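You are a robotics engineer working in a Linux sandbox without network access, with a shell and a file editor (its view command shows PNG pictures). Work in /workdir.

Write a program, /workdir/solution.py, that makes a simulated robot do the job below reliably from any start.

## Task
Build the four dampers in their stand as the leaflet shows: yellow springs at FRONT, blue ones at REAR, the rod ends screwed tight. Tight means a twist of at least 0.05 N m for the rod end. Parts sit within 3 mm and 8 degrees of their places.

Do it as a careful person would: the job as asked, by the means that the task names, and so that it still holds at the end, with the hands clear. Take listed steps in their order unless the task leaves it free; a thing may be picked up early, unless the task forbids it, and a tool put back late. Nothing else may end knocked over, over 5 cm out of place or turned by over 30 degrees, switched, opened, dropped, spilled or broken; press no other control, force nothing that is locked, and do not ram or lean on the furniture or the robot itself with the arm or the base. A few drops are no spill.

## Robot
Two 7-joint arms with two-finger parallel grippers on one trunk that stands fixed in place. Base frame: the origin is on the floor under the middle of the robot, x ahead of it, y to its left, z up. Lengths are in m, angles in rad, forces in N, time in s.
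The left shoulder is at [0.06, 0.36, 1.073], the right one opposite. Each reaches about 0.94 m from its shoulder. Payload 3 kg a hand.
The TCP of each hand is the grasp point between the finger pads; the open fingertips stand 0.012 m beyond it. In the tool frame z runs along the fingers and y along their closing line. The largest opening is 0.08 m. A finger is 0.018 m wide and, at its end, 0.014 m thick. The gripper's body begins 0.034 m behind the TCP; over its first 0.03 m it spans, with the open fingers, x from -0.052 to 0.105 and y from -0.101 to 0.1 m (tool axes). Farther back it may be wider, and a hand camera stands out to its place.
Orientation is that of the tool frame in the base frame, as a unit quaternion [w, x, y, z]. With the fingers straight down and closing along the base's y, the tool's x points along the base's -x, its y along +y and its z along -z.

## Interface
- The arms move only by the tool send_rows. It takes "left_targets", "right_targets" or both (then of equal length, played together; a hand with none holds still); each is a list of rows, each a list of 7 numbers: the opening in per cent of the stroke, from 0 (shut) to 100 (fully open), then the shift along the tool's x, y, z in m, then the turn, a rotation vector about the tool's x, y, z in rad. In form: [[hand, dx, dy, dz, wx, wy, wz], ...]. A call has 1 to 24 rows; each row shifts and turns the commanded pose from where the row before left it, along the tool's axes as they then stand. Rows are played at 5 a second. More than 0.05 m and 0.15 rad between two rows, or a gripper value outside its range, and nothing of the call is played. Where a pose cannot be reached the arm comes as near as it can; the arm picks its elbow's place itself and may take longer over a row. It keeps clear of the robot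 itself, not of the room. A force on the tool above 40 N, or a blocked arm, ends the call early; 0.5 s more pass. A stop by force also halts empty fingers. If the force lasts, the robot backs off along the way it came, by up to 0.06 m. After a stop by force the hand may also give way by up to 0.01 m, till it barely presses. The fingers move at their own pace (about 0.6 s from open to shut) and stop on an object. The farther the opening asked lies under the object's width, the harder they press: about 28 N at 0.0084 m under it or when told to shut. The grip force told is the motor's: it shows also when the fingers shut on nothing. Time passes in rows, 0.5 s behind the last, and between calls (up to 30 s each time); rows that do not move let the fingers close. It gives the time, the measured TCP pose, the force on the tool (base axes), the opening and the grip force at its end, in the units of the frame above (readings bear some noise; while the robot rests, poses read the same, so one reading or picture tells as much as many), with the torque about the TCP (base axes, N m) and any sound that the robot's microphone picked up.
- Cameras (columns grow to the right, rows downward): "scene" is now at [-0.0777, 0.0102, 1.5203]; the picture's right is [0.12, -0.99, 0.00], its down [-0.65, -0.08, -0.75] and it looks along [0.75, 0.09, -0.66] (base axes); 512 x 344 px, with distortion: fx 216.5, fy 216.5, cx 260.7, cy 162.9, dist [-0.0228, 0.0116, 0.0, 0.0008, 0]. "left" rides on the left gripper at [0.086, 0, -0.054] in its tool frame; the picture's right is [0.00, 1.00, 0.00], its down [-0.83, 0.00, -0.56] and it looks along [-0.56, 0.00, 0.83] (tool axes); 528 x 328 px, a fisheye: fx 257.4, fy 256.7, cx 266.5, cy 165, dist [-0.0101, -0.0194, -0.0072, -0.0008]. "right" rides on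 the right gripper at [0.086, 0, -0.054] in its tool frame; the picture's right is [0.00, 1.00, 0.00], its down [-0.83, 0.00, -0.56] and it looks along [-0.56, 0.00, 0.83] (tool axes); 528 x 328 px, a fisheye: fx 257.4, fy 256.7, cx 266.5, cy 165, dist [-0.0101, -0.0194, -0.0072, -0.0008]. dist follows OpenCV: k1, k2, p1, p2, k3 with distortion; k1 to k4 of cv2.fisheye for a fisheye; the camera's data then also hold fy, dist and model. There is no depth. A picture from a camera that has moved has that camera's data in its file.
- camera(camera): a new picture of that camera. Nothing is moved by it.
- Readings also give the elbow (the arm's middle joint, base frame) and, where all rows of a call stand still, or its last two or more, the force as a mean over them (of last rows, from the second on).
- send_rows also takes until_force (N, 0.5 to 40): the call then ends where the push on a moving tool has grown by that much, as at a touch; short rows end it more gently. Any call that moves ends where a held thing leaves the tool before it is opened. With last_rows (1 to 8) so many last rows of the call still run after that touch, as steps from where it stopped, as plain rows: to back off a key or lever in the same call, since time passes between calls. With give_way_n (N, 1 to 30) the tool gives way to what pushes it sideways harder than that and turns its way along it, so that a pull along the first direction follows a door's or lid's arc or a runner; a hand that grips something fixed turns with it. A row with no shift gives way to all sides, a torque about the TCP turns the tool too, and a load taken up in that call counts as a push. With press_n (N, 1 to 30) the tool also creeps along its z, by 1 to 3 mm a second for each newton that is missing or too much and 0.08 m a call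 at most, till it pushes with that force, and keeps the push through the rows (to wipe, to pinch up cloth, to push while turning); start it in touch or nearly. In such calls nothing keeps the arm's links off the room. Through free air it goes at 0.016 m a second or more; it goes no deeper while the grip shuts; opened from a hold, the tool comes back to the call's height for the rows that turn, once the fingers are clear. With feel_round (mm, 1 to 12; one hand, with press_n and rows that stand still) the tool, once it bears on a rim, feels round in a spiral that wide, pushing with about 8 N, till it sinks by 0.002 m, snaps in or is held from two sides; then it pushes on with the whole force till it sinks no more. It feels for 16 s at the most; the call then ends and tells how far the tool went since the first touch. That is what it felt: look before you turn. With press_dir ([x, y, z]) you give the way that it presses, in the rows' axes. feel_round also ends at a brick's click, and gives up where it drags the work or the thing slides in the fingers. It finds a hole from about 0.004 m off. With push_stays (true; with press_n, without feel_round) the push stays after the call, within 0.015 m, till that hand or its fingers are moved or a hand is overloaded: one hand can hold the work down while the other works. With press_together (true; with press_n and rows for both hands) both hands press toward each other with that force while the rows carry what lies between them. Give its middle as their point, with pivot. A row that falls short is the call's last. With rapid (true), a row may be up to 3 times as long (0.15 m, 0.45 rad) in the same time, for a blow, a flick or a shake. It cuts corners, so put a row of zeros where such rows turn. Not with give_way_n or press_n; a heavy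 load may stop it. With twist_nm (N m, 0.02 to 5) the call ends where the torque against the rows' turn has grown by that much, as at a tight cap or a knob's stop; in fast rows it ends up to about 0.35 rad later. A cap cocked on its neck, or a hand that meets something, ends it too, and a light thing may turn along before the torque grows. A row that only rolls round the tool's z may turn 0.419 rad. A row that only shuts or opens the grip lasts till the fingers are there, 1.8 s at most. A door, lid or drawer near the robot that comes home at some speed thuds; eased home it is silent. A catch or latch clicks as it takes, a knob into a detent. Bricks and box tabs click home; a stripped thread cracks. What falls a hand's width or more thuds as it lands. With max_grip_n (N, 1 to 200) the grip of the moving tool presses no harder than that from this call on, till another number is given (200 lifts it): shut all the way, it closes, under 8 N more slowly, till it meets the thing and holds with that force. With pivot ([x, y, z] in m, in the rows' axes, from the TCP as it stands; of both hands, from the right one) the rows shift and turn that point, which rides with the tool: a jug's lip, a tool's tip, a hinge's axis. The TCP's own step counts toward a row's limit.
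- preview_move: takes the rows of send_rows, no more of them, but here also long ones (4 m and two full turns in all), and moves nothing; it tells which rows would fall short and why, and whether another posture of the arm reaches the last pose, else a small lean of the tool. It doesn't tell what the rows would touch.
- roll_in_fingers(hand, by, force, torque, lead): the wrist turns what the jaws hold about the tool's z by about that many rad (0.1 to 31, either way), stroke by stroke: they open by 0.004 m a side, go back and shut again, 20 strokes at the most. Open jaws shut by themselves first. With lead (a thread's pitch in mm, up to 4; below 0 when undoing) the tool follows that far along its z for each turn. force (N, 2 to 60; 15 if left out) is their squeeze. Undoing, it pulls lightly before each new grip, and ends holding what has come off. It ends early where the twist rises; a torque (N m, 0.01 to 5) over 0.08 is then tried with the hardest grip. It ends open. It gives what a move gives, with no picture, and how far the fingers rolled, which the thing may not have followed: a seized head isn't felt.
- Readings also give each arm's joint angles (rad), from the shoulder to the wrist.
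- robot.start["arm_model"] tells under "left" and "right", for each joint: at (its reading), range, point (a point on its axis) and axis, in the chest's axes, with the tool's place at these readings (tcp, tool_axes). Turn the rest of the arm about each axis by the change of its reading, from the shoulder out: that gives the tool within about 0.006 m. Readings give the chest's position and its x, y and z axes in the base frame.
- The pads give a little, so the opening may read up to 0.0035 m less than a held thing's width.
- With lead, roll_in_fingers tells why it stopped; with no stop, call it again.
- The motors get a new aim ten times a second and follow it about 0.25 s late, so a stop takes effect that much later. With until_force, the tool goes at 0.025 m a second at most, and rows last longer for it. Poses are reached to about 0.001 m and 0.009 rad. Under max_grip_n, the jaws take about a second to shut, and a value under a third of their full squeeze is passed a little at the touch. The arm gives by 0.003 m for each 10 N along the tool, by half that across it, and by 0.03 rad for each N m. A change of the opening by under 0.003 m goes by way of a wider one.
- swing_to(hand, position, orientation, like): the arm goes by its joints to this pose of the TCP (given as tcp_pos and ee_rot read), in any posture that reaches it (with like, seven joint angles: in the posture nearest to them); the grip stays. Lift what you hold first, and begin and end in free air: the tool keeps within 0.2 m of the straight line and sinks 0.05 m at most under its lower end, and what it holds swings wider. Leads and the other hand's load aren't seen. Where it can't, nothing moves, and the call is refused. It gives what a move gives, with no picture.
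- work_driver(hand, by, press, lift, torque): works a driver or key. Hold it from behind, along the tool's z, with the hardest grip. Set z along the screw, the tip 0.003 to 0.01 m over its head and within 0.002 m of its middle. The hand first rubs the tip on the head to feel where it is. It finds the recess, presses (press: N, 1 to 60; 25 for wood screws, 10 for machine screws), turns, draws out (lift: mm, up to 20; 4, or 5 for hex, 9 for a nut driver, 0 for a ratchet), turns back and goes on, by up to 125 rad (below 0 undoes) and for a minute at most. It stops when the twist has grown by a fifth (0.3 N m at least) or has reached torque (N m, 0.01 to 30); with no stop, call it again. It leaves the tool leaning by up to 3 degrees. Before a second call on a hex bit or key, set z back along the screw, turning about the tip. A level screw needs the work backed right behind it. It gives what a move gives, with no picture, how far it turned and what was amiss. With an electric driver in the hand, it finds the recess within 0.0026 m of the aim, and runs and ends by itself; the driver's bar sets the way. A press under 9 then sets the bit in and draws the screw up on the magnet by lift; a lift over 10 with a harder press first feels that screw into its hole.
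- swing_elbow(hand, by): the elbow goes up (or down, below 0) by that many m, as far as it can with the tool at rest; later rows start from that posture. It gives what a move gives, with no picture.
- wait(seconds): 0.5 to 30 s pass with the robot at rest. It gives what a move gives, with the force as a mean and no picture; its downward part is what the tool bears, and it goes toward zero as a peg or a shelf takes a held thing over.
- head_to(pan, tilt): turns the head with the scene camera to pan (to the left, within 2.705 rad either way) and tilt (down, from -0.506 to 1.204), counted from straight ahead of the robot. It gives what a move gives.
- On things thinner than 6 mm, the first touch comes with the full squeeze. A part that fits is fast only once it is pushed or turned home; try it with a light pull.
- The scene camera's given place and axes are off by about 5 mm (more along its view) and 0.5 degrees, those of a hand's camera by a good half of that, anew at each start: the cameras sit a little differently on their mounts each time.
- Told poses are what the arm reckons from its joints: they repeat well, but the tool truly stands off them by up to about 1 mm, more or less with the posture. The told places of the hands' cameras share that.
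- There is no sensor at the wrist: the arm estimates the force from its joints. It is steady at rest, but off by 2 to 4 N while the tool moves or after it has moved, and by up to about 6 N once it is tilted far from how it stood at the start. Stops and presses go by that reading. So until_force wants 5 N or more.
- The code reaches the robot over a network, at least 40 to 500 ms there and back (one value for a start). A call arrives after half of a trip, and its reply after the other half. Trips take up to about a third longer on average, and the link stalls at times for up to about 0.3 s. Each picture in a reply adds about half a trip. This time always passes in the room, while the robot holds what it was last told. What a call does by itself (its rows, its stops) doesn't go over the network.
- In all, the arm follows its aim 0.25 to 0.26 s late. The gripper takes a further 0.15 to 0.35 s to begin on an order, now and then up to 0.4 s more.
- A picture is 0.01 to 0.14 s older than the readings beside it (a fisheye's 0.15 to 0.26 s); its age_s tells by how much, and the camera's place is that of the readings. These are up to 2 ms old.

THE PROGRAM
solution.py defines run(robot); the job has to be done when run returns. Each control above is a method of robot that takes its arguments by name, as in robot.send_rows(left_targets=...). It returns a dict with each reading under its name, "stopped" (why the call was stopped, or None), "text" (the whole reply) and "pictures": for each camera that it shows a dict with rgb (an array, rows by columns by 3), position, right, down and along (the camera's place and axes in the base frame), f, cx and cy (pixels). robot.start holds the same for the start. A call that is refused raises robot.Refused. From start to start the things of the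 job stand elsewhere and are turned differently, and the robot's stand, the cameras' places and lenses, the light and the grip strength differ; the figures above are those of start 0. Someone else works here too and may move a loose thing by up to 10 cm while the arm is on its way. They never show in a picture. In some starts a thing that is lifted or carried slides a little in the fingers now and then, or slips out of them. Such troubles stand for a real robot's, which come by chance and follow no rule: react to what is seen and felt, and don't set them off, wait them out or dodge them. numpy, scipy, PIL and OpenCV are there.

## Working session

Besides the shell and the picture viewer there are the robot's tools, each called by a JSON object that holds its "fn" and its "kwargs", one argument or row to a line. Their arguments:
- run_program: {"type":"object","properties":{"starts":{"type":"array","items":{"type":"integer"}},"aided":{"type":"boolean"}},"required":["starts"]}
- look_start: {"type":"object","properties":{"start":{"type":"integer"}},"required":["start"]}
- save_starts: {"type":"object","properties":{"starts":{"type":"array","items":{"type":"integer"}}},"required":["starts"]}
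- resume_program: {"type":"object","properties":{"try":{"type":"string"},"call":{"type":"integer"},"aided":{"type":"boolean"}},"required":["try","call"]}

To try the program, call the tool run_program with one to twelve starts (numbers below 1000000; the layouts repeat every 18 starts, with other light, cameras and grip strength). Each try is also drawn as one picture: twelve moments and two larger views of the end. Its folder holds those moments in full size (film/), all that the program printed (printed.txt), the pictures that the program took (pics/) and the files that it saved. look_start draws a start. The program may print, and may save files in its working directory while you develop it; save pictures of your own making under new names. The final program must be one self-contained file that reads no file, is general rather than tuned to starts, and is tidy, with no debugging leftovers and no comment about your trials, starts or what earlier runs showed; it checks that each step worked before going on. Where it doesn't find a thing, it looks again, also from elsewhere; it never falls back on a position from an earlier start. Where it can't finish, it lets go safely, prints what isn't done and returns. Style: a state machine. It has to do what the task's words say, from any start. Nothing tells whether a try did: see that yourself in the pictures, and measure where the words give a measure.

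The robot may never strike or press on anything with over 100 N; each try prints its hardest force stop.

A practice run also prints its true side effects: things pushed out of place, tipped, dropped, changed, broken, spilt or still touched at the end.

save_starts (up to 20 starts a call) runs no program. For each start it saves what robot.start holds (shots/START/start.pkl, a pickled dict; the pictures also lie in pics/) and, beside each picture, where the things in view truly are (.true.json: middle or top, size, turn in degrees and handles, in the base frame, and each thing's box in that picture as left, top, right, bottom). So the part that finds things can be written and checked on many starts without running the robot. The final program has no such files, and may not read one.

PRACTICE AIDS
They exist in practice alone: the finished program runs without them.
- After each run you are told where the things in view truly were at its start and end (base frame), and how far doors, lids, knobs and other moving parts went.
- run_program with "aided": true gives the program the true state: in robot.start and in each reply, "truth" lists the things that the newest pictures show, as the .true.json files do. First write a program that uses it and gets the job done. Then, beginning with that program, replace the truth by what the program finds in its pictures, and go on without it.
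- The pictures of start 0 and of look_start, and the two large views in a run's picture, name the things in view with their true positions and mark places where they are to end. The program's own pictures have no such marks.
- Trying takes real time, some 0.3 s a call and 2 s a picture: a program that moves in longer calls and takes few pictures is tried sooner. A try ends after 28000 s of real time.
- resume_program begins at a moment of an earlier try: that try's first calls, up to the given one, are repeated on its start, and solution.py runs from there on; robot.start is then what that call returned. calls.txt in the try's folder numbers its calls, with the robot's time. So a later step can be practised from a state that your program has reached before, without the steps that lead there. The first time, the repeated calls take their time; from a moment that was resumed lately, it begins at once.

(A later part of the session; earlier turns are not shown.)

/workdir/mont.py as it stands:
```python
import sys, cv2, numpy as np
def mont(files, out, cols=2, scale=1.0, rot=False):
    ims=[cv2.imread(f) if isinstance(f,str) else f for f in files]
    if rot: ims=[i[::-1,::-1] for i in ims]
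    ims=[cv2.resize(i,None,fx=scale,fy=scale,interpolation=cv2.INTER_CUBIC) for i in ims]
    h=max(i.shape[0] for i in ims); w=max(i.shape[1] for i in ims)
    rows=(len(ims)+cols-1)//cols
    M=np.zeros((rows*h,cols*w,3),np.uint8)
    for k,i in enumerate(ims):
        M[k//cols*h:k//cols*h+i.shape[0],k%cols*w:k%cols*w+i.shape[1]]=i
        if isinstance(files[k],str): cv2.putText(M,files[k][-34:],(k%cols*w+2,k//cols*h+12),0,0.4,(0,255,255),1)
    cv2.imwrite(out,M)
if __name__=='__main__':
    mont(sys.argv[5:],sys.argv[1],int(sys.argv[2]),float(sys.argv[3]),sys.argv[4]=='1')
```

```bash
cd /workdir && sed -n 1,520p solution.py
```

```text
"""Builds four dampers in their stand: bodies, springs, cups, then rod ends screwed tight.

Lengths are in m, angles in rad, forces in N; positions are in the robot's base frame.
"""
from collections import Counter, namedtuple
from contextlib import suppress
from copy import copy
from itertools import combinations, product, takewhile

import cv2
import numpy as np
from scipy.spatial.distance import cdist
from scipy.spatial.transform import Rotation

MM = 0.001
UP = np.array([0.0, 0.0, 1.0])
HANDS = ("left", "right")
SIDE = {"left": 1.0, "right": -1.0}
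OTHER = {"left": "right", "right": "left"}


def turn(vector):
    return Rotation.from_rotvec(vector).as_matrix()


def turn_vector(matrix):
    return Rotation.from_matrix(matrix).as_rotvec()


def unit(vector):
    return vector / (np.linalg.norm(vector, axis=-1, keepdims=True) + 1e-12)


def heading(angle):
    return np.array([np.cos(angle), np.sin(angle), 0.0])


def wrap(angle, period=2 * np.pi):
    return (angle + period / 2) % period - period / 2


def tool_axes(yaw=0.0, pitch=0.0):
    """Fingers down, the camera facing along yaw; pitch tips the fingers forward."""
    return turn(UP * yaw) @ turn([0.0, -pitch, 0.0]) @ np.diag([-1.0, 1.0, -1.0])


def middles(low, high, count):
    """The middles of about count equal pieces of a range."""
    count = max(int(count), 1)
    return low + (np.arange(count) + 0.5) * (high - low) / count


def tipped(direction):
    """The shortest turn from straight up to this direction."""
    return turn(unit(np.cross(UP, direction)) * np.arccos(np.clip(unit(direction)[2], -1, 1)))


# ---------------------------------------------------------------- the robot, the bench and the parts

STROKE = 0.08
WRIST_MIDDLE = 0.785
CAMERA_PLACE = np.array([0.086, 0.0, -0.054])
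CAMERA_AXES = np.array([[0.0, 1.0, 0.0], [-0.829, 0.0, -0.559], [-0.559, 0.0, 0.829]]).T

BENCH_MIDDLE = np.array([0.735, 0.035, 0.74])
BENCH_HALF = np.array([0.185, 0.52])
CARRY_HEIGHT = BENCH_MIDDLE[2] + 0.19
MEETING_PLACE = BENCH_MIDDLE + [-0.085, 0.0, 0.23]
GRID_STEP = 0.002
TILE = 13

SOCKET_PITCH = 0.056
TRAY_PITCH = 0.044
TRAY_HEIGHT = 0.012
TRAY_RIM = np.array([0.028, 0.024, 0.0])  # how far a tray reaches round a peg
STAND_HEIGHT = 0.02
BLOCK_HALF = np.array([0.012, 0.014, 0.0065])
LUG_HALF = np.array([0.005, 0.0025, 0.001])
PLATE_HALF = np.array([0.0415, 0.1245, 0.002])
# How far a fit may change the stand's x, y, z and yaw, and the camera's place and axes.
STAND_AND_MOUNT = [0.02, 0.02, 0.0003, 0.1] + [0.003] * 3 + [0.006] * 3
STAND_ONLY = [0.002, 0.002, 0.0003, 0.005] + [0.00001] * 6

BLACK, WHITE, ORANGE, YELLOW, BLUE, METAL, WHITE_WALL = range(7)

# shape: cylinders as height of the middle, radius, half length (mm), axis (1 is y, 2 is z) and colour.
# tray, seat: the foot's height over the stand's top. entry: how far the part slides down to its seat.
# grip, low_grip: the TCP's height over the foot, for a hand that puts the part on and one that passes it on.
# jaws: open, on the part, asked for. match: the least for a find. fallen: its leans at rest after a fall.
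Kind = namedtuple("Kind", "shape hand tray seat entry grip low_grip jaws match fallen")
KINDS = {
    "body": Kind([(25.2, 12.6, 2.5, 2, ORANGE), (5.5, 5.5, 3.5, 1, BLACK), (16, 10.6, 4.7, 2, BLACK),
                  (44, 8.6, 16.5, 2, METAL), (64.3, 5.4, 3.9, 2, BLACK), (82, 1.8, 14, 2, WHITE)],
                 "left", -0.015, -0.011, 0.011, 0.066, 0.04, (0.028, 0.017, 0.009), 0.48, (1.4, 1.72)),
    "yellow spring": Kind([(26, 11.8, 25.2, 2, YELLOW)],
                          "left", -0.008, 0.018, 0.068, 0.041, 0.014, (0.034, 0.0235, 0.018), 0.55, (1.57, 0)),
    "blue spring": Kind([(26, 11.8, 25.2, 2, BLUE)],
                        "left", -0.008, 0.018, 0.068, 0.041, 0.014, (0.034, 0.0235, 0.018), 0.55, (1.57, 0)),
    "cup": Kind([(6.8, 12.5, 3.05, 2, WHITE), (11, 5.8, 1.5, 2, WHITE)],
                "right", -0.008, 0.066, 0.02, 0.016, 0.003, (0.034, 0.025, 0.019), 0.76, (0, 1.57, 3.14)),
    "rod end": Kind([(6.7, 4.4, 6.7, 2, BLACK), (18.9, 6.1, 3.05, 1, BLACK)],
                    "right", -0.008, 0.083, 0.003, 0.016, -0.002, (0.022, 0.0088, 0.0), 0.62, (1.6, 0)),
}
# Between the fingers a cup's top lies in shadow; its wall stands out.
HELD_CUP = [(6.7, 12.5, 2.8, 2, WHITE_WALL)]

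# The leaflet's stages, each a list of steps. Sockets count from FRONT, the stand's end on the robot's left.
STAGES = [[("body", socket) for socket in (3, 2, 1, 0)],
          [("yellow spring", 1), ("yellow spring", 0), ("blue spring", 3), ("blue spring", 2)],
          [("cup", socket) for socket in range(4)],
          [("rod end", socket) for socket in range(4)],
          [("tightening", socket) for socket in (3, 2, 1, 0)],
          [("inspection", socket) for socket in range(4)]]
STEPS = sum(STAGES, [])
DAMPERS = [[kind for kind in KINDS if (kind, socket) in STEPS] for socket in range(4)]
# Where a part that catches is tried, in mm toward the camera and to its side.
NUDGES = [(0.6, 0), (1.8, 0), (-0.6, 0), (0.6, 1.2), (0.6, -1.2), (2.9, 0), (-1.7, 0), (1.8, 1), (1.8, -1)]
PATIENCE = 10  # setbacks at one step
WORST_COST, DETOUR_COST = 100, 30  # of a grasp

THREAD_LEAD = 0.0007 / (2 * np.pi)
THREAD_TRAVEL = 0.004
EYE_DIAGONAL = 0.0145
RUNNING_GAP, TIGHTENING_GAP = 0.0112, 0.0087
SNUG, TIGHT = 0.028, 0.075  # N m


# ---------------------------------------------------------------- pictures

def colour_maps(image):
    """For each of the parts' colours, a picture of how much each pixel is like it."""
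    light = image.mean(-1) / (image.mean() + 10)
    red, green, blue = np.moveaxis(image / (image.sum(-1, keepdims=True) + 30), -1, 0)
    tints = (red - green - 0.05, green - blue - np.abs(red - green) - 0.03, blue - green - 0.06)
    return [-light, light, *(np.clip(6 * tint, 0, 1) for tint in tints), light, light]


class View:
    """A fisheye picture of a hand camera. mount corrects the camera's told place and axes."""

    def __init__(self, picture, mount, opening):
        self.image = cv2.GaussianBlur(np.asarray(picture["rgb"], np.float32), (0, 0), 0.6)
        left, _, right = np.linalg.svd(np.array([picture[k] for k in ("right", "down", "along")]).T)
        self.told_axes = left @ right
        self.told_place = np.array(picture["position"], float)
        self.focal = np.array([picture["f"], picture["fy"]])
        self.centre = np.array([picture["cx"], picture["cy"]])
        self.lens = np.r_[np.array(picture["dist"])[::-1], 1.0]
        self.opening = opening
        self.remount(mount)
        self.maps = colour_maps(self.image)
        self.hidden = np.zeros(self.image.shape[:2], np.uint8)

    def remount(self, mount):
        self.mount = mount
        self.place = self.told_place + self.told_axes @ mount[:3]
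        self.axes = self.told_axes @ turn(mount[3:])

    def project(self, points):
        local = (points - self.place) @ self.axes
        aside = np.hypot(local[..., 0], local[..., 1]) + 1e-12
        angle = np.arctan2(aside, local[..., 2])
        bent = angle * np.polyval(self.lens, np.minimum(angle, 1.25) ** 2)
        return local[..., :2] * (bent / aside)[..., None] * self.focal + self.centre

    def hide(self, points):
        """Blinds the view to the patch that these points cover."""
        cv2.fillConvexPoly(self.hidden, cv2.convexHull(self.project(points).round().astype(np.int32)), 1)

    def sees(self, points):
        """Whether the points are in the picture, and neither hidden nor behind a finger."""
        pixel = self.project(points)
        size = np.array(self.image.shape[1::-1])
        framed = ((pixel > 3) & (pixel < size - 4)).all(-1)
        framed &= self.hidden.T[tuple(np.moveaxis(np.clip(pixel + 0.5, 0, size - 1).astype(int), -1, 0))] == 0
        framed &= np.linalg.norm((pixel - self.centre) / self.focal, axis=-1) < 0.98
        ray = (points - self.place) @ self.told_axes @ CAMERA_AXES.T
        eye = CAMERA_PLACE + CAMERA_AXES @ self.told_axes.T @ (self.place - self.told_place)
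        for face in (0.0095, -0.0095):
            share = (face - eye[0]) / np.minimum(ray[..., 0], -1e-6)
            across = np.abs(eye[1] + share * ray[..., 1]) - self.opening / 2
            depth = eye[2] + share * ray[..., 2]
            framed &= ~((share < 1) & (depth < 0.014) & (across > -0.001)
                        & (across < 0.017 + np.maximum(-depth, 0)))
        return framed

    def sample(self, pixels, colours, method=cv2.INTER_LINEAR):
        """The colour maps at an array of pixels; colours is one colour, or one for each row."""
        colours = np.broadcast_to(colours, len(pixels))
        values = np.zeros(pixels.shape[:2], np.float32)
        for colour in np.unique(colours):
            values[colours == colour] = cv2.remap(self.maps[colour], pixels[colours == colour].astype(np.float32),
                                                  None, method, borderMode=cv2.BORDER_REPLICATE)
        return values

    def edge_pixels(self, points, tangents, outward):
        """Where edge points lie in the picture, and the outward normals there."""
        pixel = self.project(points)
        along = self.project(points + 1e-4 * tangents) - pixel
        normal = unit(np.c_[-along[:, 1], along[:, 0]])
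        normal[((self.project(points + 1e-4 * outward) - pixel) * normal).sum(1) < 0] *= -1
        return pixel, normal

    def find_edges(self, points, tangents, outward, colours, reach):
        """Looks across the expected edges for the end of their colours. Gives pixels, normals and weights."""
        pixel, normal = self.edge_pixels(points, tangents, outward)
        offsets = np.arange(-reach - 1, reach + 1.01, 0.25)
        line = self.sample(pixel[:, None] + offsets[:, None] * normal[:, None], colours, cv2.INTER_CUBIC)
        coils = np.isin(colours, (YELLOW, BLUE))  # the gaps between a spring's coils are filled
        line[coils] = np.maximum.accumulate(cv2.dilate(line * coils[:, None], np.ones((5, 1)))[coils, ::-1], 1)[:, ::-1]
        slope = line[:, :-4] - line[:, 4:]
        slope[colours == METAL] = np.abs(slope[colours == METAL])
        before, middle, after = slope[:, :-2], slope[:, 1:-1], slope[:, 2:]
        peaks = middle * ((middle >= before) & (middle >= after))
        best = np.arange(len(pixel)), peaks.argmax(1)
        bend = np.minimum(before[best] - 2 * middle[best] + after[best], -1e-9)
        shift = offsets[3:-3][best[1]] + np.clip((before[best] - after[best]) / bend / 8, -0.25, 0.25)
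        weight = self.sees(points) * (peaks[best] > 0.025) * np.minimum(peaks[best] / 0.1, 1)
        return pixel + shift[:, None] * normal, normal, weight


def improve(misses, guess, prior, spread, tolerance):
    """Robust least squares on misses(x), in pixels, with a normal prior on x."""
    for _ in range(2):
        now = misses(guess)
        slopes = np.array([(misses(guess + step) - now) / 1e-5 for step in 1e-5 * np.eye(len(guess))]).T
        change = np.zeros(len(guess))
        for _ in range(6):
            weight = 4 / (1 + ((now + slopes @ change) / tolerance) ** 2)
            change = np.linalg.solve(slopes.T * weight @ slopes + np.diag(spread ** -2.0),
                                     (prior - guess) / spread ** 2 - slopes.T @ (weight * now))
        guess = guess + change
    return guess


def table_grid(centre, half, step):
    xs, ys = (np.arange(c - h, c + h + step / 2, step) for c, h in zip(centre, half))
    return np.stack(np.meshgrid(xs, ys, [centre[2]], indexing="ij"), -1)[:, :, 0]


def blobs(views, grid, colour, size):
    """Where on a level grid the views agree on a patch of this colour, about size wide."""
    cells = round(size / GRID_STEP) | 1
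    around = cv2.getStructuringElement(cv2.MORPH_ELLIPSE, (2 * cells + 1,) * 2)
    total, count = np.zeros(grid.shape[:2], np.float32), np.zeros(grid.shape[:2], np.float32)
    for view in views:
        likeness = cv2.blur(view.sample(view.project(grid), colour), (2, 2))
        seen = cv2.erode(view.sees(grid).astype(np.uint8), np.ones((cells, cells)))
        standing_out = np.minimum(cv2.morphologyEx(likeness, cv2.MORPH_TOPHAT, around) / 0.4, 1)
        total += seen * cv2.GaussianBlur(standing_out, (0, 0), cells / 3)
        count += seen
    return total / np.maximum(count, 1.3)


# ---------------------------------------------------------------- the stand

def spot_stand(views):
    """Finds a row of four dark blocks on a lighter plate. Gives [x, y, z, yaw], or None."""
    grid = table_grid(BENCH_MIDDLE + UP * (STAND_HEIGHT - 0.004), BENCH_HALF, GRID_STEP)
    dark = blobs(views, grid, BLACK, 0.022)
    best, found = 0.2, None
    for yaw in np.arange(-0.8, 0.801, 0.02):
        row = np.array([cv2.warpAffine(dark, np.c_[np.eye(2), k * SOCKET_PITCH / GRID_STEP * heading(-yaw)[:2]],
                                       dark.shape[::-1]) for k in np.arange(-2, 2.1, 0.5)])
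        score = (row[1::2] - np.maximum(row[:-1:2], row[2::2])).min(0)
        if score.max() > best:
            best = score.max()
            found = np.r_[grid.reshape(-1, 3)[score.argmax(), :2], BENCH_MIDDLE[2] + STAND_HEIGHT, yaw]
    return found


def box_outline(eye, centre, half, step, flat=False):
    """Rows of point, tangent and outward direction along a box's outline as seen from eye."""
    rows = []
    for axis, (a, b) in enumerate(((1, 2), (0, 2), (0, 1))):
        for sign_a, sign_b in ((-1, -1), (-1, 1), (1, -1), (1, 1)):
            faces = sign_a * (eye - centre)[a] > half[a], sign_b * (eye - centre)[b] > half[b]
            if faces[0] == faces[1] or flat and not (b == 2 and faces[1]):
                continue
            out = sign_a * np.eye(3)[a] + sign_b * np.eye(3)[b]
            for share in np.linspace(-0.8, 0.8, max(2, int(2 * half[axis] / step))):
                rows.append([centre + (out + share * np.eye(3)[axis]) * half, np.eye(3)[axis], out])
    return rows


def fit_stand(views, guess, spread):
    """Fits the stand and the camera's mount to edges. Gives both and the share of edges that fit."""
    views = [copy(view) for view in views]
    prior = np.r_[guess, views[0].mount, np.zeros(6 * len(views))]
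    reaches = (12, 9, 6, 4, 2, 1.5) if spread[0] > 0.005 else (4, 2, 1.5)
    spread = np.r_[spread, np.tile(np.array(spread[4:]) / 10, len(views))]

    def placed(x, k, points):
        views[k].remount(x[4:10] + x[10 + 6 * k:16 + 6 * k])
        return points @ turn(UP * x[3]).T + x[:3]

    def misses(x):
        return np.concatenate([((views[k].project(placed(x, k, points)) - pixel) * normal).sum(1) * weight
                               for k, (points, pixel, normal, weight) in enumerate(edges)])

    x = prior
    for reach in reaches:
        edges, expected = [], 0
        for k, view in enumerate(views):
            axes = turn(UP * x[3])
            eye = (view.place - x[:3]) @ axes
            blocks = [row for j in range(4) for row in box_outline(
                eye, np.array([0, (1.5 - j) * SOCKET_PITCH, -BLOCK_HALF[2]]), BLOCK_HALF, 0.003)]
            plate = box_outline(eye, -UP * (2 * BLOCK_HALF[2] + PLATE_HALF[2]), PLATE_HALF, 0.006, flat=True)
            points, tangents, outward = np.swapaxes(blocks + plate, 0, 1)
            pixel, normal, weight = view.find_edges(placed(x, k, points), tangents @ axes.T, outward @ axes.T,
                                                    np.array([BLACK] * len(blocks) + [METAL] * len(plate)), reach)
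            edges.append([values[weight > 0] for values in (points, pixel, normal, weight)])
            expected += view.sees(placed(x, k, points)).sum()
        x = improve(misses, x, prior, spread, reach / 5)
    fitting = np.abs(misses(x)) < 0.6 * np.concatenate([edge[3] for edge in edges])
    return x[:4], x[4:10], fitting.sum() / max(expected, 1)


# ---------------------------------------------------------------- the parts

class Part:
    """A part of some kind with its foot at a place. Its z runs from foot to top, its y across the flats."""

    def __init__(self, kind, foot=np.zeros(3), axes=np.eye(3), **changes):
        self.kind, self.foot, self.axes, self.match = kind, foot, axes, 0.0
        self.spec = KINDS[kind]._replace(**changes)
        self.shape = np.array(self.spec.shape) * [MM, MM, MM, 1, 1]
        self.length = max(z + (half if axis == 2 else radius) for z, radius, half, axis, _ in self.shape)

    def posed(self, foot, axes=None, match=None):
        """The same part elsewhere."""
        part = copy(self)
        part.foot, part.axes, part.match = foot, self.axes if axes is None else axes, match or self.match
        return part

    def turned(self, rotation, height=0.0):
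        """The same part, turned about the point at this height on its axis."""
        return self.posed(self.at(height) - height * rotation @ self.axes[:, 2], rotation @ self.axes)

    def hull(self, margin=0.0):
        """Points all over the part."""
        ring = np.array([heading(angle) for angle in middles(0, 2 * np.pi, 8)]) @ self.axes.T
        return np.concatenate([self.at(z + rise) + (radius + margin) * ring for z, radius, half, axis, _ in self.shape
                               for rise in np.linspace(-1, 1, 2 + int(half / 0.004)) * (half if axis == 2 else radius)])

    def at(self, height):
        return self.foot + height * self.axes[:, 2]

    def clear(self, share=1.0):
        """Whether the pictures show it well enough for a find, or to a share of that."""
        return self.match > share * self.spec.match

    def confirmed(self):
        """Whether the pictures show it well enough for a part that is expected there."""
        return self.clear(0.62)

    def lean(self):
        return np.arccos(np.clip(self.axes[2, 2], -1, 1))

    def stands(self):
        return self.lean() < 0.8

    def lies(self):
        return 0.8 <= self.lean() < 2.4

    def bearing(self):
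        """Where the top of a lying part points."""
        return np.arctan2(self.axes[1, 2], self.axes[0, 2])

    def spins(self, count, sweep=2 * np.pi):
        """The part at count turns about its own axis."""
        return [self.turned(turn(self.axes[:, 2] * sweep * k / count)) for k in range(count)]

    def yaw(self):
        return np.arctan2(self.axes[1, 0], self.axes[0, 0])

    def crossed(self, points, eye, beyond=False):
        """For each cylinder, whether it meets the lines of sight before the points, or beyond them."""
        start, ray = (points - self.foot) @ self.axes, (eye - points) @ self.axes * (-1 if beyond else 1) + 1e-12
        hits = []
        for z, radius, half, axis, _ in self.shape:
            axis, place = int(axis), start - z * UP
            flat, course = np.delete(place, axis, 1), np.delete(ray, axis, 1)
            speed = (course ** 2).sum(1)
            nearest = -(flat * course).sum(1) / speed
            chord = np.sqrt(np.maximum(nearest ** 2 - ((flat ** 2).sum(1) - radius ** 2) / speed, 0))
            middle, span = -place[:, axis] / ray[:, axis], np.abs(half / ray[:, axis])
            hits.append(np.maximum(np.maximum(nearest - chord, middle - span), 0)
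                        < np.minimum(nearest + chord, middle + span))
        return np.array(hits)

    def outline(self, eye, step=0.0015):
        """Points, tangents, outward directions and colours along the outline as seen from eye."""
        pieces = []
        for z, radius, half, axis, colour in self.shape:
            centre, along = self.at(z), self.axes[:, int(axis)]
            height = (eye - centre) @ along
            toward = eye - centre - height * along
            graze = np.arccos(min(radius / np.linalg.norm(toward), 1))
            plane = unit(np.array([toward, np.cross(along, toward)]))
            for sign in (-1, 1):
                rise = middles(-half, half, 2 * half / step)[:, None] * along
                out = np.array([np.cos(graze), sign * np.sin(graze)]) @ plane
                pieces.append(np.broadcast_arrays(centre + radius * out + rise, along, out, colour))
                far = sign * height > half and colour != WHITE_WALL
                arc = (graze, 2 * np.pi - graze) if far else (-graze, graze)
                angles = middles(*arc, (arc[1] - arc[0]) * radius / step)
                out = np.c_[np.cos(angles), np.sin(angles)] @ plane
                pieces.append(np.broadcast_arrays(centre + radius * out + sign * half * along,
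                                                  np.cross(along, out), out + sign * along, colour))
        points, tangents, outward, colours = np.concatenate(pieces, 1)
        beside = points + 0.0003 * outward
        alike = (self.shape[:, 4:] == colours[:, 0]) & (colours[:, 0] != WHITE_WALL)
        shown = ~(self.crossed(beside, eye) | self.crossed(beside, eye, beyond=True) & alike).any(0)
        return points[shown], tangents[shown], outward[shown], colours[shown, 0].astype(int)


class Underside(Part):
    """A body as seen from below, where the square foot of its lug stands out against the room."""

    def __init__(self, body):
        super().__init__("body", body.foot, body.axes, shape=KINDS["body"].shape[0:3:2])

    def outline(self, eye, step=0.0015):
        rows = box_outline((eye - self.foot) @ self.axes, UP * LUG_HALF[2], LUG_HALF, step / 4)
        points, tangents, outward = np.swapaxes(rows, 0, 1) @ self.axes.T
        shown = ~self.crossed(self.foot + points, eye, beyond=True).any(0)
        lug = self.foot + points[shown], tangents[shown], outward[shown], np.full(shown.sum(), BLACK)
        return [np.concatenate(pair) for pair in zip(super().outline(eye, step), lug)]


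def stack(kinds, seat):
    """What shows of these kinds on a damper, as one part in the frame of another's seat."""
    shape = [(z + (KINDS[kind].seat - seat.spec.seat) / MM, radius, half, axis, colour)
             for kind in kinds for z, radius, half, axis, colour in KINDS[kind].shape
             if axis == 2 and KINDS[kind].seat + z * MM > 0.009]
    return Part(seat.kind, seat.foot, seat.axes, shape=shape)


def whole_damper(spring):
    """A body that carries all its parts. It is taken up by its spring and put in by its cup."""
    shape = KINDS["body"].shape[:3] + stack([spring, "cup", "rod end"], Part("body")).spec.shape
    return Part("body", shape=shape, grip=0.09, jaws=KINDS[spring].jaws, fallen=(1.57, 1.4, 1.72))


def outline_match(views, part, shifts):
    """For each shift of the part, how much of its outline the views show, from 0 to 1."""
    total, seen = np.zeros(len(shifts)), 0.0
    for view in views:
        points, tangents, outward, colours = part.outline(view.place, 0.0025)
        pixel, normal = view.edge_pixels(points, tangents, outward)
        middle = part.at(part.length / 2)
        pixels = pixel[:, None] + view.project(middle + shifts) - view.project(middle)
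        inner, outer = (view.sample(pixels + side * normal[:, None], colours) for side in (-1.8, 1.8))
        coils = np.isin(colours, (YELLOW, BLUE))
        for side in (inner, outer) if coils.any() else ():
            side[coils] = cv2.dilate(side[coils], np.ones((3, 1)))
        contrast = np.tanh((inner - outer) / 0.15)
        contrast[colours == METAL] **= 2
        shown = view.sees(points)
        total += shown @ contrast / len(points)
        seen += shown.mean()
    return total / max(seen, min(0.6 * len(views), 1.5))


def best_match(views, parts, shifts):
    """The best of these parts at the best of these shifts."""
    matches = np.array([outline_match(views, part, shifts) for part in parts])
    which, where = np.unravel_index(matches.argmax(), matches.shape)
    return parts[which].posed(parts[which].foot + shifts[where], match=matches.max())


def fit_part(views, part, spread, frame=np.eye(3), pivot=0.0):
    """Fits a part to edges. spread says how far it may shift and turn in frame, about a height on its axis."""
    centre = part.at(pivot)

    def moved(x, points):
        return centre + frame @ x[:3] + (points - centre) @ turn(frame @ x[3:]).T

    def misses(x):
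        return np.concatenate([((view.project(moved(x, points)) - pixel) * normal).sum(1) * weight
                               for view, points, pixel, normal, weight in edges]) / 2

    x, found = np.zeros(6), part
    for reach in (4, 3, 2, 1.5):
        edges = []
        for view in views:
            outline = found.outline(view.place)
            points = part.foot + (outline[0] - found.foot) @ found.axes @ part.axes.T
            edges.append((view, points, *view.find_edges(*outline, reach)))
        x = improve(misses, x, np.zeros(6), np.maximum(spread, 1e-6), reach / 8)
        found = part.posed(moved(x, part.foot), turn(frame @ x[3:]) @ part.axes)
    found.match = outline_match(views, found, np.zeros((1, 3)))[0]
    return found


def shifts_within(half, step, frame=np.eye(3)):
    """A grid of shifts that fills a box."""
    ticks = [np.arange(-round(h / step), round(h / step) + 1) * step for h in half]
    return np.stack(np.meshgrid(*ticks, indexing="ij"), -1).reshape(-1, 3) @ frame.T


def resting_poses(sample, floor, leans):
    """The ways in which a part like the sample can rest on a level floor with these leans."""
    poses = []
    for lean in leans:
        part = sample.posed(np.zeros(3), turn([lean, 0, 0]))
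        if lean:
            part.foot[2] = -part.hull()[:, 2].min()
        yaws = middles(0, 2 * np.pi, 16 + 330 * part.length if part.lies() else 3 if part.kind == "rod end" else 1)
        poses += [part.posed(part.foot + UP * floor, turn(UP * yaw) @ part.axes) for yaw in yaws]
    return poses


def spot_parts(views, poses, centre, half):
    """Searches a patch of table for parts that rest like one of the poses. Gives them, the clearest first."""
    height, radius, _, _, colour = poses[0].shape[0]
    grid = table_grid(np.r_[centre[:2], poses[0].at(height)[2]], half, GRID_STEP)
    strength = cv2.dilate(blobs(views, grid, int(colour), max(2 * radius, 0.013)), np.ones((TILE, TILE)))
```

```bash
cd /workdir && cat > tmp/endm.py <<'E'
import cv2, glob, sys, os
sys.path.insert(0,'.')
from mont import mont
fs=[]
for s in range(100,112):
    L=sorted(glob.glob(f'runs/057_start{s}/pics/*_left.png'),key=lambda p:int(os.path.basename(p).split('_')[0]))
    fs.append(L[-2])
mont(fs,'tmp/end057_left.png',3,1.0,False)
ims=[]
for s in range(100,112):
    im=cv2.imread(f'runs/057_start{s}/film.png')[600:1000]
    cv2.putText(im,str(s),(5,390),0,0.8,(0,255,255),2)
    ims.append(im)
mont(ims[:4],'tmp/end057_a.png',1,1.0)
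E
python3 tmp/endm.py
```

```text
(no output)
```

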